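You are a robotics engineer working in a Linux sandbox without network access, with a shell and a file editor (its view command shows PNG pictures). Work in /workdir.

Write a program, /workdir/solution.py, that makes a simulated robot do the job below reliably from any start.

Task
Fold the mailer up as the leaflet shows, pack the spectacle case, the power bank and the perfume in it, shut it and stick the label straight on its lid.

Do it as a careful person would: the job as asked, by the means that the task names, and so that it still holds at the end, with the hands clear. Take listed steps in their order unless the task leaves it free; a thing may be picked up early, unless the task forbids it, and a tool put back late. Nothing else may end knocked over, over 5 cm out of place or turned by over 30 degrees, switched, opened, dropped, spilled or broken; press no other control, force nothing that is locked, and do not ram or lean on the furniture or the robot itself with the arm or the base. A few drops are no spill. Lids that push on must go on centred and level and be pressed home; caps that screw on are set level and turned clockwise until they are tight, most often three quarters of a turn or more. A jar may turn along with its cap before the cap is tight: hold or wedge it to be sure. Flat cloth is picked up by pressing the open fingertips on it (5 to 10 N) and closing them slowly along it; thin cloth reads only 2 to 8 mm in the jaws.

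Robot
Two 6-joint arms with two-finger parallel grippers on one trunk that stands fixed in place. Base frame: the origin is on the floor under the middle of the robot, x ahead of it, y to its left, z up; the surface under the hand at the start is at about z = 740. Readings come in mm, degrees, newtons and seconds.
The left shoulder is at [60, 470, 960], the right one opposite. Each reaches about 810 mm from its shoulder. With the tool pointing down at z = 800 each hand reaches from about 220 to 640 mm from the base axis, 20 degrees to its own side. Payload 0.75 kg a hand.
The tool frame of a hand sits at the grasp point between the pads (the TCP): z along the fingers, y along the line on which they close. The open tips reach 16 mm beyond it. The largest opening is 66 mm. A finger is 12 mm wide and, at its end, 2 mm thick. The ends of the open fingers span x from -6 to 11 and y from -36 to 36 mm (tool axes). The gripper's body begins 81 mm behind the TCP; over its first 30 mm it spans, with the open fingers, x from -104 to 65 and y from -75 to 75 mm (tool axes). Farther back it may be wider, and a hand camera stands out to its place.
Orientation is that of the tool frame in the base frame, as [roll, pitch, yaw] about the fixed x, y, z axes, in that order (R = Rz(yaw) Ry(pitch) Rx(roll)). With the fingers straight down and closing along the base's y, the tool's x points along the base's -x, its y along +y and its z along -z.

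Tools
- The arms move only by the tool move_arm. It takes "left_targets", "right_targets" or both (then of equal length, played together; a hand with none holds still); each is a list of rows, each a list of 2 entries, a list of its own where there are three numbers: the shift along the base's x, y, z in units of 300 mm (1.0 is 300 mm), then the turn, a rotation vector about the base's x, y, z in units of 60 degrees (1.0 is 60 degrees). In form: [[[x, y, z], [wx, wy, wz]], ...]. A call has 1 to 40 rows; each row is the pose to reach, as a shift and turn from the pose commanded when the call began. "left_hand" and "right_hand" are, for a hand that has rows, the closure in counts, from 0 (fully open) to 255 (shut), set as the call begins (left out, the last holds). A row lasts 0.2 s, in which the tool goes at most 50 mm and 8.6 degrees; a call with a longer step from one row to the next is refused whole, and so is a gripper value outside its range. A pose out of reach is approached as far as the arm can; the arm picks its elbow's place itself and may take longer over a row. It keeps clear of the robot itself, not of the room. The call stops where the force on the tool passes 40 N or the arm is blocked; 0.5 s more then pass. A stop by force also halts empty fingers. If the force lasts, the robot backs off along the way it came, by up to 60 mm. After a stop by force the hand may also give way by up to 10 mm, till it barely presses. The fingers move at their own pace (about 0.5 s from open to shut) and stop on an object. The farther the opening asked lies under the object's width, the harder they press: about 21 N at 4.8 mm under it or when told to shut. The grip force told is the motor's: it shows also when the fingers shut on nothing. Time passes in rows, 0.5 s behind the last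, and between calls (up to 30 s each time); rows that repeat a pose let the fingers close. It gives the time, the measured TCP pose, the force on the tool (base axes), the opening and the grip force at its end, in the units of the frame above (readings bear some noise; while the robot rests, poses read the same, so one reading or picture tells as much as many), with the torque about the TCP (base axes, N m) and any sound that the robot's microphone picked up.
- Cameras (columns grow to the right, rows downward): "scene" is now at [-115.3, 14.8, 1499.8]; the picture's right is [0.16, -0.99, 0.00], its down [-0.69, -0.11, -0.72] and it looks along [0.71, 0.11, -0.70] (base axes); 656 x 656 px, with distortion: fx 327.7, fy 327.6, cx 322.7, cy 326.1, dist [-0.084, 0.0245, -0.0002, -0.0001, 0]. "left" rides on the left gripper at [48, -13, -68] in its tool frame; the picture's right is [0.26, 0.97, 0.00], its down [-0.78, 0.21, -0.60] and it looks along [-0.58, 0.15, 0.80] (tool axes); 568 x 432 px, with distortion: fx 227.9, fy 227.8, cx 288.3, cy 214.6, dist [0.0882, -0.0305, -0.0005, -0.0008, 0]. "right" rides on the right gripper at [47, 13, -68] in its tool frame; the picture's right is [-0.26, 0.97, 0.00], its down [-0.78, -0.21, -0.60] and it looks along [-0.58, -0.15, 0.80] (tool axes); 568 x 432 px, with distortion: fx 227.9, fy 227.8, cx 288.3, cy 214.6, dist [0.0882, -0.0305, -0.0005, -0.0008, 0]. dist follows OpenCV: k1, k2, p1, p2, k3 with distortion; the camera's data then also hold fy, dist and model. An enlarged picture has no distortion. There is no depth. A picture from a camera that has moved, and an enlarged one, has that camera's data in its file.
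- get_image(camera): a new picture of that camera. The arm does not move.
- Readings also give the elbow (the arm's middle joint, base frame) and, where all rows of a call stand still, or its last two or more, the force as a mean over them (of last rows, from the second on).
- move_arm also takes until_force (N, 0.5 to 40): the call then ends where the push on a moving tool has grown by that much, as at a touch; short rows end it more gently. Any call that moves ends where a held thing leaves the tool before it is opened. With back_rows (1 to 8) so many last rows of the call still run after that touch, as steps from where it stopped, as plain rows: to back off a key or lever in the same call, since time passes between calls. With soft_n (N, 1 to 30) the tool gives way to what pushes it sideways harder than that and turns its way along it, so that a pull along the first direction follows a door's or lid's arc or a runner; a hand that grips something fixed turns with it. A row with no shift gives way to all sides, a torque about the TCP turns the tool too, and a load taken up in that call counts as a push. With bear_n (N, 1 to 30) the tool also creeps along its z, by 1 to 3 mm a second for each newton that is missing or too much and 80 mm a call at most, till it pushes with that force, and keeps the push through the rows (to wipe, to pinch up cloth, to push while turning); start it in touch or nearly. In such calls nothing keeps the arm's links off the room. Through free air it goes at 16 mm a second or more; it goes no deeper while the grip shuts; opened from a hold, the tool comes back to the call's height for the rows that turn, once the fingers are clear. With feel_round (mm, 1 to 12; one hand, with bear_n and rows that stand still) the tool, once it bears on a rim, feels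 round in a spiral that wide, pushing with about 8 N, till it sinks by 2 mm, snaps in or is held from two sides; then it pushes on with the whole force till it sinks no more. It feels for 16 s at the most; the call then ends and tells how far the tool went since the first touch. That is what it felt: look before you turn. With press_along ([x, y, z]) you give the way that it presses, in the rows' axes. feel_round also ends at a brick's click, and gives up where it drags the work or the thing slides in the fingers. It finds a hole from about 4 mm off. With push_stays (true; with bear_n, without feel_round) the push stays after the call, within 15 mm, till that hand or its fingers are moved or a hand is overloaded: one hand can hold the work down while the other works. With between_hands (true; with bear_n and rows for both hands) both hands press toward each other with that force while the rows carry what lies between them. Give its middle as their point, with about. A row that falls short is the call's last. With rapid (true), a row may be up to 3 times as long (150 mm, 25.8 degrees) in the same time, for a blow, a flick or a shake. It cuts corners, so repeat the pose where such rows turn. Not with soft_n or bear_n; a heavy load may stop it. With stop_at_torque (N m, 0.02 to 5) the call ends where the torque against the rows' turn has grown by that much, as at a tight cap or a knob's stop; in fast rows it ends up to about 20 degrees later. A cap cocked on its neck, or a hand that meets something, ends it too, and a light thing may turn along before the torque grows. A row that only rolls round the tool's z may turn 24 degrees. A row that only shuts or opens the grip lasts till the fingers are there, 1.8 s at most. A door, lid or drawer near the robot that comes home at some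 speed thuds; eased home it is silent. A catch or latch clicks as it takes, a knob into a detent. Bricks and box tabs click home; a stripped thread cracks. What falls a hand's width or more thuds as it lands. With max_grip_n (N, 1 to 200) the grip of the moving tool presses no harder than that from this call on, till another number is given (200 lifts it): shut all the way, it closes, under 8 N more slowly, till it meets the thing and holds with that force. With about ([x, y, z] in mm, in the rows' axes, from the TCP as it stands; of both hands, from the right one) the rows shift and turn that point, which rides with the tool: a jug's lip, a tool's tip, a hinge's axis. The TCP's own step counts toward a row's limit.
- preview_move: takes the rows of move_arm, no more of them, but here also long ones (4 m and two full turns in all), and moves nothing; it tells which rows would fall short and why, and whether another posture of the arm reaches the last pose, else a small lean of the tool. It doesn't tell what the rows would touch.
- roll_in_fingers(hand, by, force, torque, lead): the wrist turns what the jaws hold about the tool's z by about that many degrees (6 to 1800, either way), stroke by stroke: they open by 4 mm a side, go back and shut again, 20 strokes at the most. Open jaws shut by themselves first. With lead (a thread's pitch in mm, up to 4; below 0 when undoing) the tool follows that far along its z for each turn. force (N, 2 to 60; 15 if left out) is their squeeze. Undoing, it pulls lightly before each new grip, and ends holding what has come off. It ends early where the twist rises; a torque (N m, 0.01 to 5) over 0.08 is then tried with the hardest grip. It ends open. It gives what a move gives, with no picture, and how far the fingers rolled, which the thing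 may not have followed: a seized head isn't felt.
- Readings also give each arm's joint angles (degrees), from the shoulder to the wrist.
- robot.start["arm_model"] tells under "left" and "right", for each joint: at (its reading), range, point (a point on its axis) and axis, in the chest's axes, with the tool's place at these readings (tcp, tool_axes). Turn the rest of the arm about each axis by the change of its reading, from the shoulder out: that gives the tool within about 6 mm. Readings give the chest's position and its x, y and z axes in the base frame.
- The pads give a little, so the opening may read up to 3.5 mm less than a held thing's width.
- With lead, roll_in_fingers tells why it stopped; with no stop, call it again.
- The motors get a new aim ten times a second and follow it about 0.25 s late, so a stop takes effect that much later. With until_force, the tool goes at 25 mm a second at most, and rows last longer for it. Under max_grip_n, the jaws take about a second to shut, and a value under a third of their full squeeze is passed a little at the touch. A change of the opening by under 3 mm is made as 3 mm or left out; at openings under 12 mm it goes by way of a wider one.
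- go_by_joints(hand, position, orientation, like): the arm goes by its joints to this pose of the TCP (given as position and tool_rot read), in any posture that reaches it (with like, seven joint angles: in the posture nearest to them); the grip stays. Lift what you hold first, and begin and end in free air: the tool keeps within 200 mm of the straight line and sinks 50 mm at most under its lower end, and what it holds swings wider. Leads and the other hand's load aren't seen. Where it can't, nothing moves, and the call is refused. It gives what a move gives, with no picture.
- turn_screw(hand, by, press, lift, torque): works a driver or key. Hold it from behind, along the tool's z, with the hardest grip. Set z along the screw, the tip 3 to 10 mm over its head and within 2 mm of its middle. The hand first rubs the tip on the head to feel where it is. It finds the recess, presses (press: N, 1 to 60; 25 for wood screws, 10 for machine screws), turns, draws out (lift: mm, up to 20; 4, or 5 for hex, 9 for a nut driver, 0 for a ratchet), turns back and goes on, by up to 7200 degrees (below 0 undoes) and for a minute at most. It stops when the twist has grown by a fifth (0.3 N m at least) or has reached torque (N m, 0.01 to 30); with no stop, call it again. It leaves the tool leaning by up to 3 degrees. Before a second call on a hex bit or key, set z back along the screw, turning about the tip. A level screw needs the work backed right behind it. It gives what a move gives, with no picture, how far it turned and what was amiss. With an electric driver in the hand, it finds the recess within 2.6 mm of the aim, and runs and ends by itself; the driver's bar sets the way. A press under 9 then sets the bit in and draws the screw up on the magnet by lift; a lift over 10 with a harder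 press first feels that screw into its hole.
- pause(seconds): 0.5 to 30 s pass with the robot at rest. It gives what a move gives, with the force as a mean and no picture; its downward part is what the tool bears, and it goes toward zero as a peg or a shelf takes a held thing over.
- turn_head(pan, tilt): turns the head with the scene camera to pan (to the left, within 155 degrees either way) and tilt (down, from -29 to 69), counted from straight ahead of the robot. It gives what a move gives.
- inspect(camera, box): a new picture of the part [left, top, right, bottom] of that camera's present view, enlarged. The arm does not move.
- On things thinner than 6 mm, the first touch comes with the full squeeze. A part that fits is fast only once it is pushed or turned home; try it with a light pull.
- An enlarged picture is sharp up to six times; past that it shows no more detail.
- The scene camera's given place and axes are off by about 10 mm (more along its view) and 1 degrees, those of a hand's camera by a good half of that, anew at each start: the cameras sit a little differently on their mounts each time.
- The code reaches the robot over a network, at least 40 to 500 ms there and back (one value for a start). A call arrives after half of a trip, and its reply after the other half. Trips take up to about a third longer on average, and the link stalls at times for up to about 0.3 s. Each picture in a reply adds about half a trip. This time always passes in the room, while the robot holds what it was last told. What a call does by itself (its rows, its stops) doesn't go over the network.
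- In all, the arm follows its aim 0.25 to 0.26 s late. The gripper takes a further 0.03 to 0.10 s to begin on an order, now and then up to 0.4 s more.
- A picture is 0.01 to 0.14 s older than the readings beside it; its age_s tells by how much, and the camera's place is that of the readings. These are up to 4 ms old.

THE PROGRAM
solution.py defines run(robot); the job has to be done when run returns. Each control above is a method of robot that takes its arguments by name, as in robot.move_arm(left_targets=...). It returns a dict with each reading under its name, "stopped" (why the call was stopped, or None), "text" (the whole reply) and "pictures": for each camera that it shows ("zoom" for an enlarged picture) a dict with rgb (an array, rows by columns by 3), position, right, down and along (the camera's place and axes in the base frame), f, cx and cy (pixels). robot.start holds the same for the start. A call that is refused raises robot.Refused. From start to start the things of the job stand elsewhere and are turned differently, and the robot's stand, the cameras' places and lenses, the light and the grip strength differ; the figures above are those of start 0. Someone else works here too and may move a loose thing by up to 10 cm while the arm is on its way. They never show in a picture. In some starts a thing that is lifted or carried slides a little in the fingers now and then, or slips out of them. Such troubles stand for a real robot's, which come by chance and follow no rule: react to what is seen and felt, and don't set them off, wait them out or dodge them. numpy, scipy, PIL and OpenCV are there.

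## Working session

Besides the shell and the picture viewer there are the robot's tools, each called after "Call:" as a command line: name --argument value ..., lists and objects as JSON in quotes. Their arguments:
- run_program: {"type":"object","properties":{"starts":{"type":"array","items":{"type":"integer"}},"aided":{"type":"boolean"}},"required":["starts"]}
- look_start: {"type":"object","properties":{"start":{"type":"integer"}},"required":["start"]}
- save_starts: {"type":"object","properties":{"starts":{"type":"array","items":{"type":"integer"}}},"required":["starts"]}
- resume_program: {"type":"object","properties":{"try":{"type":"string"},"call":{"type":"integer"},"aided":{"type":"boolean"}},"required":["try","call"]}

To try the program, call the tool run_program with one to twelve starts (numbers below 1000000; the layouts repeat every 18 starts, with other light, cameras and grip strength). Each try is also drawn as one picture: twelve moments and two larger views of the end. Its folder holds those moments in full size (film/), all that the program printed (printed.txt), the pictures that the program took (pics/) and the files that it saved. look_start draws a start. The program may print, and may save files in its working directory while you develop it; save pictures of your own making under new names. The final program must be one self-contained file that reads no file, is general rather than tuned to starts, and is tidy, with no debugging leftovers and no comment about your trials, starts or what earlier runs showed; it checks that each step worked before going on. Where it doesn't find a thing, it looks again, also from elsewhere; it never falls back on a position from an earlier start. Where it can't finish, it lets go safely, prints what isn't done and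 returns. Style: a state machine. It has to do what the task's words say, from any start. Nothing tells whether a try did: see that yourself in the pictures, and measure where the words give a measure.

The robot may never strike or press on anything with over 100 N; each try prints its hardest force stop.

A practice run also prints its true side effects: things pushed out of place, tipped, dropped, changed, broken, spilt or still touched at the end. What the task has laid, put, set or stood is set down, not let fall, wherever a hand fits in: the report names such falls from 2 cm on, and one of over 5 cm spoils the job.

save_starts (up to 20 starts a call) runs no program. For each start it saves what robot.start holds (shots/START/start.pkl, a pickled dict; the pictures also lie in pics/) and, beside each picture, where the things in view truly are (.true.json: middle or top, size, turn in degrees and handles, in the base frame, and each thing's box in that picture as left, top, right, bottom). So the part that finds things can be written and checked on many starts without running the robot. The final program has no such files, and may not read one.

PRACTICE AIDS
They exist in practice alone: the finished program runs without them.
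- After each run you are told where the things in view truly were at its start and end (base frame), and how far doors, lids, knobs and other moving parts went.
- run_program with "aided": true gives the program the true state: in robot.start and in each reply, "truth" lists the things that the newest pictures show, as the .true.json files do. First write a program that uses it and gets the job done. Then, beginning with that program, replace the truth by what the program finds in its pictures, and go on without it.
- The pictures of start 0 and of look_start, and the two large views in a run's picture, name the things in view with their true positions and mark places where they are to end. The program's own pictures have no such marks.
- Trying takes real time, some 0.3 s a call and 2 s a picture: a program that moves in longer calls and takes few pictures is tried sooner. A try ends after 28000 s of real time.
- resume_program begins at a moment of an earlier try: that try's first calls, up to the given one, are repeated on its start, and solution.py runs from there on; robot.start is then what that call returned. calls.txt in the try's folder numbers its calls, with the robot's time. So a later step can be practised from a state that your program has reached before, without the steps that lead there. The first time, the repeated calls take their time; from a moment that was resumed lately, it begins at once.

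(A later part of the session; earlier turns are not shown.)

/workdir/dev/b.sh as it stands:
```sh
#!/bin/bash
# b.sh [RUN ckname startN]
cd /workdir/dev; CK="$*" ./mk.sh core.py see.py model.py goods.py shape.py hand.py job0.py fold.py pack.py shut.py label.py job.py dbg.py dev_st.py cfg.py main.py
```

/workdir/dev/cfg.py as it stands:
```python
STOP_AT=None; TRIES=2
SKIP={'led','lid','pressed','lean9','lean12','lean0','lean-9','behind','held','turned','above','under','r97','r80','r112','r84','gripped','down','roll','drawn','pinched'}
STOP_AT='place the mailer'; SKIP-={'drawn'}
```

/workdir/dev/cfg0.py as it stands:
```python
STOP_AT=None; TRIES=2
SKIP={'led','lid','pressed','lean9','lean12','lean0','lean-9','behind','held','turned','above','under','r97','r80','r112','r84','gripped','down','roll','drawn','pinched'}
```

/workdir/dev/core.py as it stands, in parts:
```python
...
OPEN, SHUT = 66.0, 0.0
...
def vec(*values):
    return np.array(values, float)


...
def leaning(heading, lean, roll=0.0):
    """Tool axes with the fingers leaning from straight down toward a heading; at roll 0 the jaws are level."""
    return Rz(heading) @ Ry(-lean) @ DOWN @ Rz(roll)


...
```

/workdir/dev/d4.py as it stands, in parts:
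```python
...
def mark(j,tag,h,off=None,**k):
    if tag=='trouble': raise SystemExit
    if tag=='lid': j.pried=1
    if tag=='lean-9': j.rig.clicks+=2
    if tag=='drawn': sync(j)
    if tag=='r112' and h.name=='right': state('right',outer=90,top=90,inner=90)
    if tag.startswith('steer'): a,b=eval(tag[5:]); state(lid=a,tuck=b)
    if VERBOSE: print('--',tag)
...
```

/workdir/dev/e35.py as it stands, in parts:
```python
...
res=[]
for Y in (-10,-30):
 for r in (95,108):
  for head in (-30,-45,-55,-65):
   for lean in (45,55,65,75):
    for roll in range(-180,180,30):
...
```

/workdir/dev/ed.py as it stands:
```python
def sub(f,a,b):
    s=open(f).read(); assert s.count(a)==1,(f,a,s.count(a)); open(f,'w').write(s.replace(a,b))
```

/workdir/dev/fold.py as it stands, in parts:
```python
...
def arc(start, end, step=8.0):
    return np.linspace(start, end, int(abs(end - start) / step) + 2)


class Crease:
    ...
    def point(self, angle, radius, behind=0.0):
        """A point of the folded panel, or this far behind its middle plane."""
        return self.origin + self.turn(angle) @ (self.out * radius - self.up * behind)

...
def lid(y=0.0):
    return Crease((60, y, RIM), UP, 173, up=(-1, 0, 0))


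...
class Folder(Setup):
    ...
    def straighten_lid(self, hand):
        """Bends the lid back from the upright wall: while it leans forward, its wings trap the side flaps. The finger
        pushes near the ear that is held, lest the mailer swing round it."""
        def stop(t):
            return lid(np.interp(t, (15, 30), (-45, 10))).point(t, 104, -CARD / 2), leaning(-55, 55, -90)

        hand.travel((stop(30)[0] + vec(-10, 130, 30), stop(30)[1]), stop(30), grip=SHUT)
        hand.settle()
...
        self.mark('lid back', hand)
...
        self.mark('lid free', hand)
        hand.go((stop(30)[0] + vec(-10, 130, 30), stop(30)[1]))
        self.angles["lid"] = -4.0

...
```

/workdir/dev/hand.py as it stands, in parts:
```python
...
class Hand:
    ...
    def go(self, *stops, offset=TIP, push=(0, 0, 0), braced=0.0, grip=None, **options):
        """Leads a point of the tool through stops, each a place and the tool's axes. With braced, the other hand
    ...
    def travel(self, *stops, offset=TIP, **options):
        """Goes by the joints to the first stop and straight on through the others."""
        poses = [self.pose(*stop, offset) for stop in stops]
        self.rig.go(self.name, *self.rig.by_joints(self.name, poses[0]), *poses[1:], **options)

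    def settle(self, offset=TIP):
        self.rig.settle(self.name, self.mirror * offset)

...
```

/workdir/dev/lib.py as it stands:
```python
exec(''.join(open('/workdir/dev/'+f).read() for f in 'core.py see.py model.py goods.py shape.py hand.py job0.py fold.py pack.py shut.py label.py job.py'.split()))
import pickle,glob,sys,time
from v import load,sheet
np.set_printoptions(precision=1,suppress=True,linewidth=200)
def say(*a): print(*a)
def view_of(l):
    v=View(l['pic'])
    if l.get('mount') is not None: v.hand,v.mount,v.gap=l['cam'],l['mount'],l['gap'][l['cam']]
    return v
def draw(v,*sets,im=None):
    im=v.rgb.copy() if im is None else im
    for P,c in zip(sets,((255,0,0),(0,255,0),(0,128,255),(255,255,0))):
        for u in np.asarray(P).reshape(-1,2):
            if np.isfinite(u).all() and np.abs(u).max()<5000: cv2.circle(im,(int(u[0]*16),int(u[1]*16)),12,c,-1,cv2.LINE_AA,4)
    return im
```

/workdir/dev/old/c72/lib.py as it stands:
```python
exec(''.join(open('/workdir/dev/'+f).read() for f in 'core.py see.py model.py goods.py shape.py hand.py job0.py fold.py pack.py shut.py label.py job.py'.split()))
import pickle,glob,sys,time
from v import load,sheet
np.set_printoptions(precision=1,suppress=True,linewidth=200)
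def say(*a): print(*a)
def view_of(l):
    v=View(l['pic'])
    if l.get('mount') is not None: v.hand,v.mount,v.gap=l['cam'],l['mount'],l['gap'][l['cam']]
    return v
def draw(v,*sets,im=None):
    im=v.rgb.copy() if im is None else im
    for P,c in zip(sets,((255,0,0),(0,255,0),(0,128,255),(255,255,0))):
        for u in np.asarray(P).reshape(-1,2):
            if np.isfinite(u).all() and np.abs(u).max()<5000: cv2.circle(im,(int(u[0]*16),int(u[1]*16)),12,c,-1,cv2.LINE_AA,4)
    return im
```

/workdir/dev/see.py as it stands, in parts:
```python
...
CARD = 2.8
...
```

```bash
cd /workdir/dev && for d in ../runs/08[12]_start*; do echo -n "$(basename $d): "; grep -h "see.*lid=\|## .*raise the back\|## .*lift the front\|## .*roll the left" $d/out.txt | awk '/roll the left/{print; exit} {print}' | grep -o "lid=[-0-9/?]*\|## [0-9]* [a-z]* the [a-z]*" | tr '\n' ' '; grep -h "squeezed.* l \[.*liw" $d/out.txt | head -1 | sed 's/[a-z]*=[-0-9]*? //g' | grep -o "\] F.*g [0-9.]*\|liw=[0-9]*\|lwt=[0-9]*" | sed 's/.*g /g/' | tr '\n' ' '; echo; done; for r in 086 087; do sed 's/[a-z]*=[-0-9]*? //g' ../runs/${r}_*/out.txt | awk '/## [0-9]+ roll the left wall/{p=1} /TROUBLE/{p=0} p' | grep -v lean | head -24 | cut -c1-170; done
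```

```text
081_start0: lid=-0/-0? lid=3/4 ## 4 raise the back lid=4 ## 5 lift the front lid=7? ## 12 roll the left lid=5? g19.2 liw=78 lwt=87 
081_start10: lid=-0/-0? lid=4/4 ## 4 raise the back lid=4 ## 5 lift the front lid=8? ## 12 roll the left lid=6? g17.0 liw=89 lwt=80 
081_start11: lid=-1/-0? lid=-1/-0? lid=-1/0 lid=0/1 lid=1/1? lid=4/5 lid=5/5? ## 4 raise the back lid=5? ## 5 lift the front lid=8? ## 12 roll the left lid=6 g19.2 liw=81 lwt=85 
081_start16: lid=-0/-0? lid=1/1 lid=5/5 lid=5/5? ## 4 raise the back lid=5? ## 5 lift the front lid=9? ## 12 roll the left lid=7 g10.3 liw=103 lwt=77 
081_start17: lid=-0/-0? lid=-0/-0? lid=-0/0 lid=4/5 lid=5/5? ## 4 raise the back lid=5? ## 5 lift the front lid=9? ## 12 roll the left lid=7? g8.7 liw=110 lwt=70 
081_start3: lid=-0/-0? lid=0/1 lid=4/5 ## 4 raise the back lid=5 ## 5 lift the front lid=8? ## 12 roll the left lid=6? g18.4 liw=83 lwt=84 
081_start7: lid=-0/-0? lid=1/1 lid=4/4 ## 4 raise the back lid=4 ## 5 lift the front lid=8? ## 7 lift the front lid=6? ## 14 roll the left lid=6? g8.3 liw=108 lwt=72 
081_start8: lid=-0/-0? lid=0/0 lid=4/5 ## 4 raise the back lid=5 ## 5 lift the front lid=8? ## 12 roll the left lid=6? g8.6 liw=110 lwt=70 
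082_start16: lid=-0/-0? lid=1/1 lid=5/5 lid=5/5? ## 4 raise the back lid=5? ## 5 lift the front lid=9? ## 12 roll the left lid=7 g19.3 liw=141 lwt=11 
082_start19: lid=-1/-0? lid=-1/-0? lid=-1/1 lid=4/5 lid=5/5? ## 4 raise the back lid=5? ## 5 lift the front lid=9? ## 12 roll the left lid=7? g8.4 liw=110 lwt=70 
082_start20: lid=-1/-0? lid=-1/-0? lid=0/1 lid=4/5 lid=4/5? ## 5 raise the back lid=5? ## 6 lift the front lid=8? ## 13 roll the left lid=6? g16.9 liw=90 lwt=79 
082_start23: lid=0/-0? lid=0/0 lid=2/2 lid=3/2? ## 4 raise the back lid=2? ## 5 lift the front lid=5? ## 12 roll the left lid=4? g34.0 liw=108 lwt=21 
082_start24: lid=-1/-0? lid=-1/-0? lid=2/2 lid=5/6 lid=6/6? ## 4 raise the back lid=6? ## 5 lift the front lid=10? ## 12 roll the left lid=8 g18.2 liw=132 lwt=31 
082_start3: lid=-0/-0? lid=0/1 lid=4/5 ## 4 raise the back lid=5 ## 5 lift the front lid=9? ## 12 roll the left lid=7? g8.6 liw=110 lwt=70 
082_start32: lid=-0/-0? lid=4/4 ## 4 raise the back lid=4 ## 5 lift the front lid=8? ## 12 roll the left lid=6? g8.2 liw=109 lwt=71 
082_start33: lid=-1/-0? lid=-1/-0? lid=-1/0 lid=3/4 lid=4/4? ## 4 raise the back lid=4? ## 5 lift the front lid=8? ## 12 roll the left lid=6? g8.5 liw=109 lwt=71 
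## 12 roll the left wall 578.0 bw=34 liw=21 lwt=36 lid=7 rbe=90 rfe=88
   drawn r [22.8 98.2 14.4] F [-1.3 -1.6 18.9] g 1.9
   lid back 0 l [ 98.2  22.2 151.8] F [-7.1  1.7  3. ] g 0.0 bw=92 llw=2 lid=-27 rbe=87 rfe=88 [388.  -8. -18.] t 0
   lid free 1 l [ 19.9  25.  149. ] F [ 3.5 -2.8 -2.1] g 0.0 bw=92 llw=2 lid=-11 rbe=87 rfe=88 [388.  -8. -18.] t 0
   drawn r [26.  99.3 22.1] F [-0.5 -0.6 -0.4] g 1.9
   r112 l [-11.5 109.8 101. ] F [-3.2  1.4  1.4] g 65.5
   drawn r [ 24.1 101.1  13.1] F [ 0.7  2.6 24.2] g 1.9
   r97 l [-12.   77.3  95.9] F [-3.5  1.9  1.9] g 65.5
   r84 l [-11.6  61.   82.2] F [-4.   2.4  3.7] g 65.5
   r72 2 l [-11.2  81.2  70.8] F [ 2.1 -1.7  3.4] g 65.8 bw=92 lbe=89 lfe=88 liw=38 low=60 lwt=76 rbe=88 rfe=88 [389. -11. -18.] t 0
   r80 3 l [-11.8  61.7  77.1] F [-0.3  0.8 -2. ] g 65.5 lbe=89 lfe=89 liw=32 llw=2 low=74 lwt=67 rbe=88 rfe=88 [389. -11. -18.] t 0
   roll 4 l [-3.9 85.3 59.9] F [-1.8  3.4  5.7] g 50.7 lbe=89 lfe=89 liw=38 llw=2 low=74 lwt=69 rbe=88 rfe=88 [389. -11. -18.] t 0
   roll 5 l [-3.3 79.  47.3] F [-0.9  0.2  9.5] g 44.1 fw=90 lbe=89 lfe=89 liw=117 low=84 lwt=11 rbe=88 rfe=88 [389. -11. -18.] t 0
   STOP 338 stopped in row 2 (left hand): the held thing left the tool; the commanded pose is now the measured one
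   TEXT 338 stopped in row 2 (left hand): the held thing left the tool; the commanded pose is now the measured one
   roll 6 l [-10.2  82.2  29.2] F [-2.9  0.5  1.1] g 31.5 fw=90 lbe=90 lfe=90 liw=110 low=88 lwt=44 rbe=88 rfe=88 [389. -11. -18.] t 0
   roll 7 l [-7.4 87.8 28.7] F [-4.5  1.   1.6] g 16.2 fw=90 lbe=90 lfe=90 liw=117 low=90 lwt=52 rbe=88 rfe=88 [390. -12. -18.] t 0
   squeezed 8 l [-6.7 89.6 29.1] F [ 4.2 -6.1 -5. ] g 7.9 fw=90 lbe=90 lfe=90 liw=122 low=90 lwt=58 rbe=88 rfe=88 [390. -12. -18.] t 0
## 13 roll the left wall 676.1 bw=91 fw=91 lbe=88 lid=-10 rbe=87 rfe=88
   drawn r [22.  99.9 14. ] F [ 0.5 -1.7  8.2] g 1.9
   lid back 11 l [ 99.6  22.7 153.3] F [-6.6  1.8  2.2] g 0.0 bw=91 llw=2 lid=-24 rbe=86 rfe=88 [391. -13. -22.] t 0
   lid free 12 l [ 20.9  25.8 149.8] F [ 4.3 -0.9 -2. ] g 0.0 bw=91 liw=70 llw=2 lid=-11 rbe=86 rfe=88 [391. -13. -22.] t 0
   drawn r [28.1 98.6 22.8] F [0.9 0.  0.2] g 1.9
   r112 l [-10.3 107.5 101. ] F [-4.3  0.5  1.3] g 66.0
## 12 roll the left wall 550.9 bw=34 liw=19 lwt=36 lid=8 rbe=90 rfe=88
   drawn r [24.  99.  12.7] F [ 1.3 -1.4 20.1] g 1.8
   lid back 0 l [ 97.1  21.6 154.6] F [-6.6  1.9  2.4] g 0.0 bw=92 lid=-28 rbe=90 rfe=88 [393.  -9. -16.] t 0
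   lid free 1 l [ 18.8  24.8 150.1] F [ 3.8 -2.1 -2.6] g 0.0 bw=92 lid=-11 rbe=90 rfe=88 [393.  -9. -16.] t 0
   drawn r [26.1 99.1 22.2] F [-0.5  3.8  1. ] g 2.1
   r112 l [-11.5 110.2 105.1] F [-3.2  0.8  1.2] g 65.5
   drawn r [22.5 99.5 12.6] F [ 0.5  3.1 22.1] g 2.1
   r97 l [-14.   76.9 100.4] F [-2.5  1.3  1.3] g 65.5
   r84 l [-13.4  59.3  86.3] F [-3.7  2.3  3.6] g 65.8
   r72 2 l [-12.8  82.6  72.6] F [ 0.7 -0.5  3.5] g 65.8 lbe=88 lfe=88 liw=35 low=58 lwt=78 rbe=90 rfe=88 [391.  -9. -16.] t 0
   r80 3 l [-13.4  60.5  80.7] F [ 0.5  0.5 -1.7] g 65.5 lbe=89 lfe=89 liw=28 low=79 lwt=63 rbe=90 rfe=88 [391.  -9. -16.] t 0
   roll 4 l [-8.6 81.3 56.1] F [0.4 0.8 0.1] g 50.7 lbe=89 lfe=89 liw=34 low=81 lwt=72 rbe=90 rfe=88 [391.  -9. -16.] t 0
   roll 5 l [-8.1 80.3 44.5] F [-1.3  1.7  4.5] g 41.1 fw=90 lbe=89 lfe=89 liw=63 low=84 lwt=66 rbe=90 rfe=88 [391.  -9. -16.] t 0
   roll 6 l [-11.9  83.   31.5] F [-3.4  1.2  2.9] g 30.7 fw=90 lbe=90 lfe=89 liw=73 low=88 lwt=78 rbe=90 rfe=88 [391.  -9. -16.] t 0
   roll 7 l [-12.1  88.8  24.8] F [-2.8  0.7  2.8] g 18.2 fw=90 lbe=90 lfe=90 liw=91 low=89 lwt=78 rbe=90 rfe=88 [392.  -9. -16.] t 0
   squeezed 8 l [-11.3  92.4  25.2] F [ 3.9 -6.4 -4.4] g 8.3 bw=91 lbe=90 lfe=90 liw=112 low=90 lwt=68 rbe=90 rfe=88 [392.  -9. -16.] t 0
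## 13 roll the left wall 641.2 bw=91 fw=90 lbe=88 lid=-11 rbe=89 rfe=88
   drawn r [24.6 97.8 12.7] F [ 4.3 -2.7 19.1] g 1.8
   lid back 11 l [ 99.   20.4 154. ] F [-7.   2.2  2. ] g 0.0 bw=91 lid=-28 rbe=89 rfe=88 [391.  -7. -16.] t 0
   lid free 12 l [ 18.5  22.8 149.3] F [ 5.1 -1.8 -2.6] g 0.0 bw=91 liw=66 lid=-12 rbe=89 rfe=88 [391.  -7. -16.] t 0
   drawn r [26.3 98.8 21.3] F [-0.6  1.6 -0.9] g 1.8
   r112 l [-10.3 106.  103.2] F [-3.7  1.   1.2] g 66.0
   drawn r [22.8 99.5 12.4] F [ 0.5 -0.7 21.9] g 2.1
   r97 l [-12.8  75.3  97.8] F [-4.4  1.   1.2] g 66.0
```

```bash
cd /workdir/dev && sed -i 's/for r in (95,108)/for r in (155,)/; s/for Y in (-10,-30)/for Y in (0,-25,-45)/; s/for head in (-30,-45,-55,-65)/for head in (-30,-45,-55,-65,-75)/; s/for lean in (45,55,65,75)/for lean in (35,45,55,65,75,85)/' e35.py && sed -i 's/\[:30\]/[:45]/' e35.py && python3 e35.py
```

```text
[(30, 13), (15, 14), (8, 15), (-19, 18)]
(np.float64(40.65280256107238), 0, 155, -30, 35, -120, array([55., 53., 27.]))
(np.float64(40.65280256107238), 0, 155, -30, 35, -90, array([54., 51., 27.]))
(np.float64(40.65280256107238), 0, 155, -30, 35, -60, array([52., 52., 27.]))
(np.float64(40.65280256107238), 0, 155, -30, 35, -30, array([52., 59., 27.]))
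(np.float64(40.65280256107238), 0, 155, -30, 35, 0, array([52., 53., 27.]))
(np.float64(40.65280256107238), 0, 155, -30, 35, 30, array([43., 54., 27.]))
(np.float64(40.65280256107238), 0, 155, -30, 35, 60, array([42., 57., 27.]))
(np.float64(40.65280256107238), 0, 155, -30, 35, 90, array([42., 61., 27.]))
(np.float64(40.65280256107238), 0, 155, -30, 35, 120, array([45., 53., 27.]))
(np.float64(40.65280256107238), 0, 155, -30, 35, 150, array([52., 59., 27.]))
(np.float64(39.14152589758467), 0, 155, -45, 35, -150, array([46., 62., 26.]))
(np.float64(39.14152589758467), 0, 155, -45, 35, -120, array([47., 67., 26.]))
(np.float64(39.14152589758467), 0, 155, -45, 35, -90, array([46., 65., 26.]))
(np.float64(39.14152589758467), 0, 155, -45, 35, -60, array([45., 63., 26.]))
(np.float64(39.14152589758467), 0, 155, -45, 35, -30, array([45., 70., 26.]))
(np.float64(39.14152589758467), 0, 155, -45, 35, 0, array([39., 67., 26.]))
(np.float64(39.14152589758467), 0, 155, -45, 35, 120, array([42., 63., 26.]))
(np.float64(37.88010014055432), 0, 155, -55, 35, -180, array([42., 68., 25.]))
(np.float64(37.88010014055432), 0, 155, -55, 35, -150, array([43., 67., 25.]))
(np.float64(37.88010014055432), 0, 155, -55, 35, -120, array([43., 68., 25.]))
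(np.float64(37.88010014055432), 0, 155, -55, 35, -90, array([41., 67., 25.]))
(np.float64(37.88010014055432), 0, 155, -55, 35, -60, array([40., 68., 25.]))
(np.float64(37.88010014055432), 0, 155, -55, 35, -30, array([40., 71., 25.]))
(np.float64(35.875332919085395), -25, 155, -30, 35, 120, array([44., 48., 24.]))
(np.float64(35.78147249097496), 0, 155, -45, 35, 90, array([36., 65., 26.]))
(np.float64(35.59853698778048), -25, 155, -30, 35, 90, array([36., 46., 24.]))
(np.float64(35.243566048388814), 0, 155, -55, 35, 120, array([39., 68., 23.]))
(np.float64(34.96393023506826), -25, 155, -45, 35, -150, array([44., 57., 23.]))
(np.float64(34.96393023506826), -25, 155, -45, 35, -120, array([47., 52., 23.]))
(np.float64(34.96393023506826), -25, 155, -45, 35, -90, array([41., 51., 23.]))
(np.float64(34.96393023506826), -25, 155, -45, 35, -30, array([36., 52., 23.]))
(np.float64(34.96393023506826), -25, 155, -45, 35, 0, array([36., 56., 23.]))
(np.float64(34.79387896518473), -25, 155, -45, 35, -60, array([35., 50., 23.]))
(np.float64(34.79387896518473), -25, 155, -45, 35, 120, array([35., 58., 23.]))
(np.float64(34.76885355351328), 0, 155, -45, 35, 30, array([35., 62., 26.]))
(np.float64(34.76885355351328), 0, 155, -45, 35, 60, array([35., 67., 26.]))
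(np.float64(34.53946329383239), -25, 155, -30, 35, 150, array([45., 45., 24.]))
(np.float64(33.58484063419224), -25, 155, -30, 35, 30, array([42., 44., 24.]))
(np.float64(33.43823237914606), -25, 155, -30, 35, 0, array([45., 43., 24.]))
(np.float64(33.2549342580069), 0, 155, -55, 35, 90, array([33., 67., 25.]))
(np.float64(32.965502105727985), 0, 155, -55, 35, 0, array([33., 68., 25.]))
(np.float64(32.58281935638574), 0, 155, -65, 45, -150, array([33., 68., 25.]))
(np.float64(31.504028053093407), -25, 155, -30, 35, -120, array([55., 42., 24.]))
(np.float64(31.504028053093407), -25, 155, -30, 35, 60, array([36., 42., 24.]))
(np.float64(30.58278263757112), 0, 155, -65, 45, -120, array([31., 69., 25.]))
```

```bash
cd /workdir/dev && python3 - <<'E'
from ed import sub
sub('fold.py','''        """Bends the lid back from the upright wall: while it leans forward, its wings trap the side flaps. The finger
        pushes near the ear that is held, lest the mailer swing round it."""
        def stop(t):
            return lid(np.interp(t, (15, 30), (-45, 10))).point(t, 104, -CARD / 2), leaning(-55, 55, -90)

        hand.travel((stop(30)[0] + vec(-10, 130, 30), stop(30)[1]), stop(30), grip=SHUT)
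        hand.settle()
        hand.go(*map(stop, arc(15, -19)), step=12, rest=1, push=(1, 0, 0), braced=0.7)
        self.mark('lid back', hand)
        hand.go(stop(0), stop(15), stop(25), step=20, braced=0.7)
        self.mark('lid free', hand)
        hand.go((stop(30)[0] + vec(-10, 130, 30), stop(30)[1]))
''','''        """Bends the lid back from the upright wall: while it leans forward, its wings trap the side flaps. The finger
        pushes high up and near the ear that is held, lest the mailer swing round it."""
        def stop(t, aside=0.0):
            return lid(aside - 25).point(t, 153, -CARD / 2), leaning(-45, 35, -120)

        hand.travel(stop(28, 190), stop(24), grip=SHUT)
        hand.go(*map(stop, arc(14, -19)), step=16, rest=1, push=(0.6, 0, 0), braced=0.7)
        self.mark('lid back', hand)
        hand.go(stop(0), stop(20), step=25, braced=0.7)
        self.mark('lid free', hand)
        hand.go(stop(28, 190))
''')
E
./b.sh 082_start16:12 082_start24:12; python3 d4.py v | awk '/## roll the left/{p=1} /## raise the right flap/{p=0} p' | head -16
```

```text
resume 082_start16 call 313
resume 082_start24 call 325
## roll the left wall
draw_back_wall:1431 r n=12 [ 28. -98.  10.] [ 61.  41.  95. -46.  46. -70.] 
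-- drawn
straighten_lid:1466 l n=19 [ -4. -25. 204.] [ 56.  25.  82.   4.  38. 113.] 
straighten_lid:1467 l n=12 [108. -25. 210.] [ 49.  46.  43.   8.  56. 105.] 
-- lid back
straighten_lid:1469 l n=6 [  6. -25. 208.] [ 56.  26.  79.   5.  40. 112.] 
-- lid free
straighten_lid:1471 l n=5 [-13. 165. 199.] [ 34.   7. 109.  27.  35.  74.] 
draw_back_wall:1431 r n=6 [ 35. -98.  22.] [  52.   39.   88.  -16.   49. -102.] r.lid/cam=-11 r.tuck/wrist=4 r.wing/cam=-10
-- drawn
roll_side:1482 l n=22 [ -3. 198.  73.] [ 22.  26. 113.  69.  36. -57.] 
roll_side:1483 l n=7 [ -2. 138.  81.] [ 29.  28. 110.  74.  36. -56.] 
-- r112
draw_back_wall:1431 r n=6 [ 28. -98.  10.] [ 61.  41.  95. -46.  46. -70.] 
-- drawn
```

```bash
cd /workdir/dev && sed -i 's/leaning(-45, 35, -120)/leaning(-45, 35)/' fold.py && ./b.sh 082_start16:11 082_start24:11; python3 d4.py v | awk '/## roll the left/{p=1} /## raise the right flap/{p=0} p' | head -12
```

```text
resume 082_start16 call 284
resume 082_start24 call 298
## roll the left wall
draw_back_wall:1431 r n=12 [ 28. -98.  10.] [ 61.  41.  95. -46.  46. -70.] 
-- drawn
straighten_lid:1466 l n=14 [ -4. -25. 204.] [56. 25. 82.  4. 38. -7.] 
straighten_lid:1467 l n=12 [108. -25. 210.] [ 49.  46.  43.   8.  56. -15.] l.tuck/cam=0
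-- lid back
straighten_lid:1469 l n=6 [  6. -25. 208.] [56. 26. 79.  5. 40. -8.] l.tuck/cam=2
-- lid free
straighten_lid:1471 l n=5 [-13. 165. 199.] [ 34.   7. 109.  27.  35. -46.] 
draw_back_wall:1431 r n=6 [ 35. -98.  22.] [  52.   39.   88.  -16.   49. -102.] r.lid/cam=-11 r.tuck/wrist=4 r.wing/cam=-10
-- drawn
roll_side:1482 l n=11 [ -3. 198.  73.] [ 22.  26. 113.  69.  36. -57.] 
```

Call:
resume_program --try "082_start16" --call 284 --aided true

```text
start 16: the program ran to its end; ended at 708 s after 104 calls; force stops 0; side effects: lp box left side is still touched; lp box left inner is still touched; picture: runs/090_start16/film.png
truly, at the start (base frame, mm): mailer middle [349.0, 13.0, 741.0], turned -66.0 degrees; spectacle case middle [306.0, 339.0, 753.0], turned 79.0 degrees; mailer inside top [353.0, 15.0, 743.0], turned -66.0 degrees; power bank middle [329.0, 466.0, 750.0], turned -4.0 degrees; perfume middle [436.0, 431.0, 753.0], turned 30.0 degrees; label middle [488.0, -305.0, 815.0], turned -113.0 degrees; mailer right outer wall middle [402.0, -106.0, 741.0], turned to -0.0 degrees (shut 90.0, open 0.0); mailer front wall middle [267.0, -23.0, 741.0], turned to 0.0 degrees (shut 90.0, open 0.0); mailer right front ear middle [316.0, -134.0, 741.0], turned to -0.0 degrees (shut 90.0, open 0.0); mailer right wall top middle [416.0, -138.0, 741.0], turned to 0.0 degrees (shut 90.0, open 0.0); mailer back wall middle [432.0, 50.0, 741.0], turned to -0.0 degrees (shut 90.0, open 0.0); mailer right back ear middle [480.0, -62.0, 741.0], turned to 0.0 degrees (shut 90.0, open 0.0); mailer right inner wall middle [429.0, -169.0, 741.0], turned to 0.0 degrees (shut 90.0, open 0.0); mailer left outer wall middle [297.0, 132.0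, 741.0], turned to -0.0 degrees (shut 90.0, open 0.0); mailer left front ear middle [219.0, 88.0, 741.0], turned to -0.0 degrees (shut 90.0, open 0.0); mailer left back ear middle [382.0, 160.0, 741.0], turned to 0.0 degrees (shut 90.0, open 0.0)
truly, at the end (base frame, mm): mailer middle [393.0, 77.0, 742.0], turned -74.0 degrees; spectacle case middle [306.0, 339.0, 753.0], turned 79.0 degrees; mailer inside top [396.0, 78.0, 743.0], turned -74.0 degrees; power bank middle [329.0, 466.0, 750.0], turned -4.0 degrees; perfume middle [436.0, 431.0, 753.0], turned 30.0 degrees; label middle [488.0, -305.0, 815.0], turned -113.0 degrees; mailer left front ear middle [335.0, 159.0, 772.0], turned to 89.5 degrees (shut 90.0, open 0.0); mailer left inner wall middle [367.0, 165.0, 774.0], turned to 97.5 degrees (shut 90.0, open 0.0); mailer left outer wall middle [365.0, 171.0, 773.0], turned to 89.7 degrees (shut 90.0, open 0.0); mailer left wall top middle [366.0, 168.0, 805.0], turned to 82.9 degrees (shut 90.0, open 0.0); mailer left back ear middle [398.0, 177.0, 772.0], turned to 89.5 degrees (shut 90.0, open 0.0); mailer right wall top middle [419.0, -15.0, 805.0], turned to 80.0 degrees (shut 90.0, open 0.0); mailer right front ear middle [388.0, -24.0, 772.0], turned to 89.5 degrees (shut 90.0, open 0.0); mailer front wall middle [336.0, 60.0, 773.0], turned to 90.2 degrees (shut 90.0, open 0.0); mailer right outer wall middle [420.0, -18.0, 773.0], turned to 89.6 degrees (shut 90.0, open 0.0); mailer right inner wall middle [418.0, -11.0, 775.0], turned to 99.2 degrees (shut 90.0, open 0.0)
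truly, parts that move: mailer right outer wall turns from 90 (shut) to 0 (open) degrees: -0 at the start, -5.7 to 90.4 on the way, 89.6 at the end; mailer front wall turns from 90 (shut) to 0 (open) degrees: 0 at the start, 0 to 90.4 on the way, 90.2 at the end; mailer right front ear turns from 90 (shut) to 0 (open) degrees: -0 at the start, -0 to 89.9 on the way, 89.5 at the end; mailer right wall top turns from 90 (shut) to 0 (open) degrees: 0 at the start, -0.7 to 98.3 on the way, 80 at the end; mailer back wall turns from 90 (shut) to 0 (open) degrees: -0 at the start, -0 to 92.3 on the way, 87.3 at the end; mailer right back ear turns from 90 (shut) to 0 (open) degrees: 0 at the start, 0 to 90.4 on the way, 89.5 at the end; mailer right inner wall turns from 90 (shut) to 0 (open) degrees: 0 at the start, -0.2 to 109.4 on the way, 99.2 at the end; mailer left outer wall turns from 90 (shut) to 0 (open) degrees: -0 at the start, -1 to 90.5 on the way, 89.7 at the end
```

Call:
resume_program --try "082_start24" --call 298 --aided true

```text
start 24: the program ran to its end; ended at 675 s after 103 calls; force stops 0; side effects: lp box left side is still touched; lp box left inner is still touched; picture: runs/091_start24/film.png
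truly, at the start (base frame, mm): mailer middle [369.0, 126.0, 741.0], turned -71.0 degrees; spectacle case middle [462.0, 477.0, 753.0], turned -73.0 degrees; mailer inside top [373.0, 127.0, 743.0], turned -71.0 degrees; power bank middle [581.0, 508.0, 750.0], turned 36.0 degrees; perfume middle [414.0, 356.0, 753.0], turned 7.0 degrees; label middle [566.0, -286.0, 815.0], turned -59.0 degrees; mailer right front ear middle [324.0, -17.0, 741.0], turned to -0.0 degrees (shut 90.0, open 0.0); mailer front wall middle [284.0, 97.0, 741.0], turned to 0.0 degrees (shut 90.0, open 0.0); mailer right outer wall middle [411.0, 3.0, 741.0], turned to -0.0 degrees (shut 90.0, open 0.0); mailer right wall top middle [422.0, -30.0, 741.0], turned to 0.0 degrees (shut 90.0, open 0.0); mailer right inner wall middle [433.0, -62.0, 741.0], turned to 0.0 degrees (shut 90.0, open 0.0); mailer left front ear middle [246.0, 212.0, 741.0], turned to -0.0 degrees (shut 90.0, open 0.0); mailer left inner wall middle [306.0, 315.0, 741.0], turned to 0.0 degrees (shut 90.0, open 0.0); mailer right back ear middle [493.0, 40.0, 741.0], turned to 0.0 degrees (shut 90.0, open 0.0); mailer left wall top middle [317.0, 282.0, 741.0], turned to 0.0 degrees (shut 90.0, open 0.0); mailer back wall middle [455.0, 155.0, 741.0], turned to -0.0 degrees (shut 90.0, open 0.0)
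truly, at the end (base frame, mm): mailer middle [391.0, 75.0, 742.0], turned -74.0 degrees; spectacle case middle [462.0, 477.0, 753.0], turned -73.0 degrees; mailer inside top [395.0, 76.0, 743.0], turned -74.0 degrees; power bank middle [581.0, 508.0, 750.0], turned 36.0 degrees; perfume middle [414.0, 356.0, 753.0], turned 7.0 degrees; label middle [566.0, -286.0, 815.0], turned -59.0 degrees; mailer left inner wall middle [366.0, 164.0, 775.0], turned to 99.7 degrees (shut 90.0, open 0.0); mailer left outer wall middle [364.0, 170.0, 773.0], turned to 89.8 degrees (shut 90.0, open 0.0); mailer left wall top middle [365.0, 167.0, 805.0], turned to 80.6 degrees (shut 90.0, open 0.0); mailer left back ear middle [397.0, 176.0, 772.0], turned to 89.6 degrees (shut 90.0, open 0.0); mailer right wall top middle [417.0, -16.0, 805.0], turned to 79.9 degrees (shut 90.0, open 0.0); mailer right front ear middle [385.0, -25.0, 772.0], turned to 89.5 degrees (shut 90.0, open 0.0); mailer front wall middle [334.0, 59.0, 773.0], turned to 90.2 degrees (shut 90.0, open 0.0); mailer right outer wall middle [418.0, -19.0, 773.0], turned to 89.6 degrees (shut 90.0, open 0.0); mailer right inner wall middle [416.0, -13.0, 775.0], turned to 99.4 degrees (shut 90.0, open 0.0); mailer left lid wing middle [425.0, 200.0, 862.0], turned to 1.4 degrees (shut 90.0, open 0.0)
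truly, parts that move: mailer right front ear turns from 90 (shut) to 0 (open) degrees: -0 at the start, -0 to 90.1 on the way, 89.5 at the end; mailer front wall turns from 90 (shut) to 0 (open) degrees: 0 at the start, 0 to 90.5 on the way, 90.2 at the end; mailer right outer wall turns from 90 (shut) to 0 (open) degrees: -0 at the start, -3.3 to 90.4 on the way, 89.6 at the end; mailer right wall top turns from 90 (shut) to 0 (open) degrees: 0 at the start, 0 to 99.6 on the way, 79.9 at the end; mailer right inner wall turns from 90 (shut) to 0 (open) degrees: 0 at the start, 0 to 109.4 on the way, 99.4 at the end; mailer left front ear turns from 90 (shut) to 0 (open) degrees: -0 at the start, -0 to 90.2 on the way, 89.6 at the end; mailer left inner wall turns from 90 (shut) to 0 (open) degrees: 0 at the start, 0 to 109.3 on the way, 99.7 at the end; mailer right back ear turns from 90 (shut) to 0 (open) degrees: 0 at the start, 0 to 91.3 on the way, 89.5 at the end
```

```bash
cd /workdir/dev && for r in 090_start16 091_start24; do echo == $r; sed 's/[a-z]*=[-0-9]*? //g' ../runs/$r/out.txt | awk '/## [0-9]+ roll the left wall/{p=1} /## [0-9]+ roll the right/{p=0} p' | cut -c1-200; done
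```

```text
== 090_start16
## 12 roll the left wall 576.9 bw=34 liw=19 lwt=37 lid=7 rbe=90 rfe=88
   drawn 5 r [21.9 96.6 21. ] F [-1.2 -0.3 22. ] g 1.9 bw=92 fw=90 liw=18 llw=-5 lwt=36 rbe=89 rfe=88 [390.  -9. -16.] t 0
   lid back 6 l [106.4 -29.2 211.5] F [-9.2  5.   0.5] g 0.0 bw=92 fw=90 lid=-21 rbe=89 tf=-3 [390.  -9. -16.] t 0
   lid free 7 l [  7.5 -26.2 205.7] F [ 5.1 -4.5 -0.7] g 0.0 bw=92 fw=90 lid=-6 rbe=89 tf=-2 [390.  -9. -16.] t 0
   drawn 8 r [30.4 97.8 31.6] F [-1.3  3.1  3.2] g 1.9 bw=73 fw=90 liw=18 lwt=36 lid=-6 rbe=89 rfe=88 [390. -10. -16.] t 0
   r112 l [-11.1 108.1 101.6] F [-3.8  0.9  0.8] g 65.5
   drawn 9 r [23.4 97.4 20.1] F [ 0.8 -0.2 21.3] g 1.9 bw=92 lbe=89 lfe=88 liw=18 low=62 lwt=37 rbe=90 rfe=88 [390. -10. -16.] t 0
   eased 10 r [24.7 97.6 22.6] F [-0.6  0.2  3.8] g 1.9 bw=88 lbe=87 lfe=88 liw=18 low=62 lwt=37 rbe=89 [390. -10. -16.] t 0
   r97 l [-12.1  74.4  96.6] F [-3.6  2.5  2.2] g 65.5
   r84 l [-11.5  58.5  83.3] F [-2.9  1.3  3.3] g 65.7
   r72 11 l [-12.3  78.3  70.5] F [ 1.5 -0.8  4.7] g 66.0 bw=87 lbe=87 lfe=88 liw=33 low=67 lwt=79 rbe=90 [390.  -9. -16.] t 0
   r80 l [-12.7  58.6  76.3] F [ 0.2  0.2 -1.9] g 65.5
   roll l [-11.8  76.1  50.2] F [ 0.5 -1.2 -0.8] g 50.9
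   roll l [-11.8  77.8  38.4] F [-1.9  2.   2.6] g 42.9
   roll l [-10.4  81.3  29. ] F [-2.6  1.3  2.7] g 30.0
   roll l [-8.7 83.7 27.6] F [-8.   3.7 12.6] g 22.9
   squeezed 12 l [-6.5 87.8 28.7] F [ 3.8 -3.7 -0.2] g 17.7 bw=87 fw=90 lbe=89 lfe=90 liw=85 low=89 lwt=83 rbe=89 [393. -10. -16.] t 0
   lean9 l [-4.8 91.5 29.3] F [ 5.5 -5.   1.2] g 11.1
   lean0 l [-4.9 93.2 28.5] F [-5.3  3.8 11.4] g 8.4
   TEXT 342 heard: click, click
   lean-9 l [-4.7 93.8 28. ] F [-4.3  5.1 18. ] g 9.8
## checkpoint 13 346 633.4
## 13 raise the right flap 633.4 bw=87 fw=90 lbe=90 lfe=90 liw=100 low=90 lwt=80 rbe=87 tf=-2?
   see 13 [392.3 120.7  15.8] [ 3.3 -0.3  0.5] 0.011 back=86/87 lid=-3/-5 tilt 1
   under r [ -9.  212.5  10.2] F [ 0.1  0.  -1.9] g 65.7
   down r [ -8.4 212.5  10.9] F [ 0.2  0.4 -1.2] g 65.8
   curled 14 r [-7.3 58.7 64.5] F [-2.9  2.7  3. ] g 65.5 fw=90 lbe=90 lfe=90 liw=99 low=90 lwt=81 rbe=90 rfe=90 riw=10 row=90 rwt=90 [391. 117.  14.] t 0
   see 15 [393.2 116.2  13.9] [ 2.2 -0.8  0. ] 0.013 right outer=47/90? right top=47/90? tilt 0
## checkpoint 14 362 667.1
== 091_start24
## 12 roll the left wall 553.0 bw=34 liw=20 lwt=36 lid=8 rbe=90 rfe=88
   drawn 5 r [22.7 99.1 18.4] F [-0.8  0.2 19.2] g 1.8 bw=91 fw=90 liw=19 llw=-3 lwt=35 rbe=90 rfe=88 [388.  -8. -15.] t 0
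   lid back 6 l [107.6 -29.4 211.2] F [-8.2  4.9 -0.3] g 0.0 bw=92 fw=90 llw=1 lid=-22 rbe=89 tf=-3 [388.  -8. -15.] t 0
   lid free 7 l [  7.5 -27.2 205.3] F [ 5.1 -3.4 -0.6] g 0.0 bw=92 fw=90 llw=1 lid=-6 rbe=89 tf=-2 [388.  -8. -15.] t 0
   drawn 8 r [29.5 99.1 28.5] F [-1.2  4.   2. ] g 2.1 bw=73 fw=90 liw=19 lwt=35 lid=-6 rbe=90 rfe=88 [388.  -8. -15.] t 0
   r112 l [ -9.7 109.1 101.4] F [-4.   1.3  1.3] g 65.5
   drawn 9 r [23.1 99.6 16.8] F [-0.5  0.8 19.2] g 2.1 bw=92 lbe=89 lfe=88 liw=20 llw=1 low=60 lwt=36 rbe=90 rfe=88 [388.  -9. -15.] t 0
   eased 10 r [24.2 99.8 19.4] F [-1.8  2.5  4.4] g 2.1 bw=88 lbe=86 lfe=88 liw=20 llw=1 low=60 lwt=36 rbe=90 [388.  -9. -15.] t 0
   r97 l [-12.6  75.9  97.2] F [-3.1  1.7  2.5] g 65.5
   r84 l [-11.3  58.   83.5] F [-2.2  1.7  2.3] g 65.5
   r72 11 l [-11.6  80.8  70.7] F [ 1.9 -0.1  4.2] g 65.8 bw=87 lbe=86 lfe=88 liw=36 llw=1 low=63 lwt=77 rbe=91 [387.  -7. -14.] t 0
   r80 l [-11.5  59.4  78.5] F [-0.   0.8 -2.9] g 65.5
   roll l [-9.3 77.3 51.4] F [ 0.8 -0.7 -0.3] g 50.7
   roll l [-9.8 78.2 39.9] F [-3.3  1.5  2.4] g 41.1
   roll l [-10.3  81.1  28.6] F [-3.   1.1  2.8] g 31.2
   roll l [-8.5 84.3 27.3] F [-5.3  2.2 10. ] g 23.1
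   squeezed 12 l [-6.7 89.  28.2] F [ 3.8 -4.9 -0.8] g 17.9 bw=87 fw=90 lbe=89 lfe=90 liw=83 low=89 lwt=84 rbe=90 [388.  -7. -15.] t 0
   lean9 l [-4.8 93.1 28.8] F [ 3.9 -2.9 -2.1] g 10.9
   lean0 l [-5.3 94.5 28.1] F [-3.3  2.6  8. ] g 8.6
   TEXT 357 heard: click, click
   lean-9 l [-5.1 95.  27.4] F [-4.   3.6 15.6] g 10.4
## checkpoint 13 361 606.8
## 13 raise the right flap 606.8 bw=87 fw=90 lbe=90 lfe=90 liw=100 llw=1 low=90 lwt=80 rbe=88 tf=-2?
   see 13 [385.7 121.2  15.4] [-2.3  2.2 -0.1] 0.001 back=87/87 lid=-4/-6 tilt 0
   under r [ -9.2 214.3  10.6] F [-2.3  0.2 -2. ] g 66.0
   down r [ -7.7 214.3  11.4] F [-0.2  1.3 -1.1] g 66.0
   curled 14 r [-7.7 60.8 63.9] F [-3.2  3.2  3.3] g 65.8 fw=90 lbe=90 lfe=90 liw=100 low=90 lwt=80 rbe=90 rfe=90 riw=10 row=90 rwt=92 [384. 116.  14.] t 0
   see 15 [381.  118.1  13.8] [-3.   2.1  0. ] 0.001 right outer=47/90? right top=46/92? tilt 0
## checkpoint 14 377 638.7
```

```bash
cd /workdir/dev && cp cfg0.py cfg.py && ./b.sh && cp fold.py old/fold_092.py && cp job.py old/job_092.py && python3 d4.py | tail -1
```

```text
rows 1824 calls 272
```

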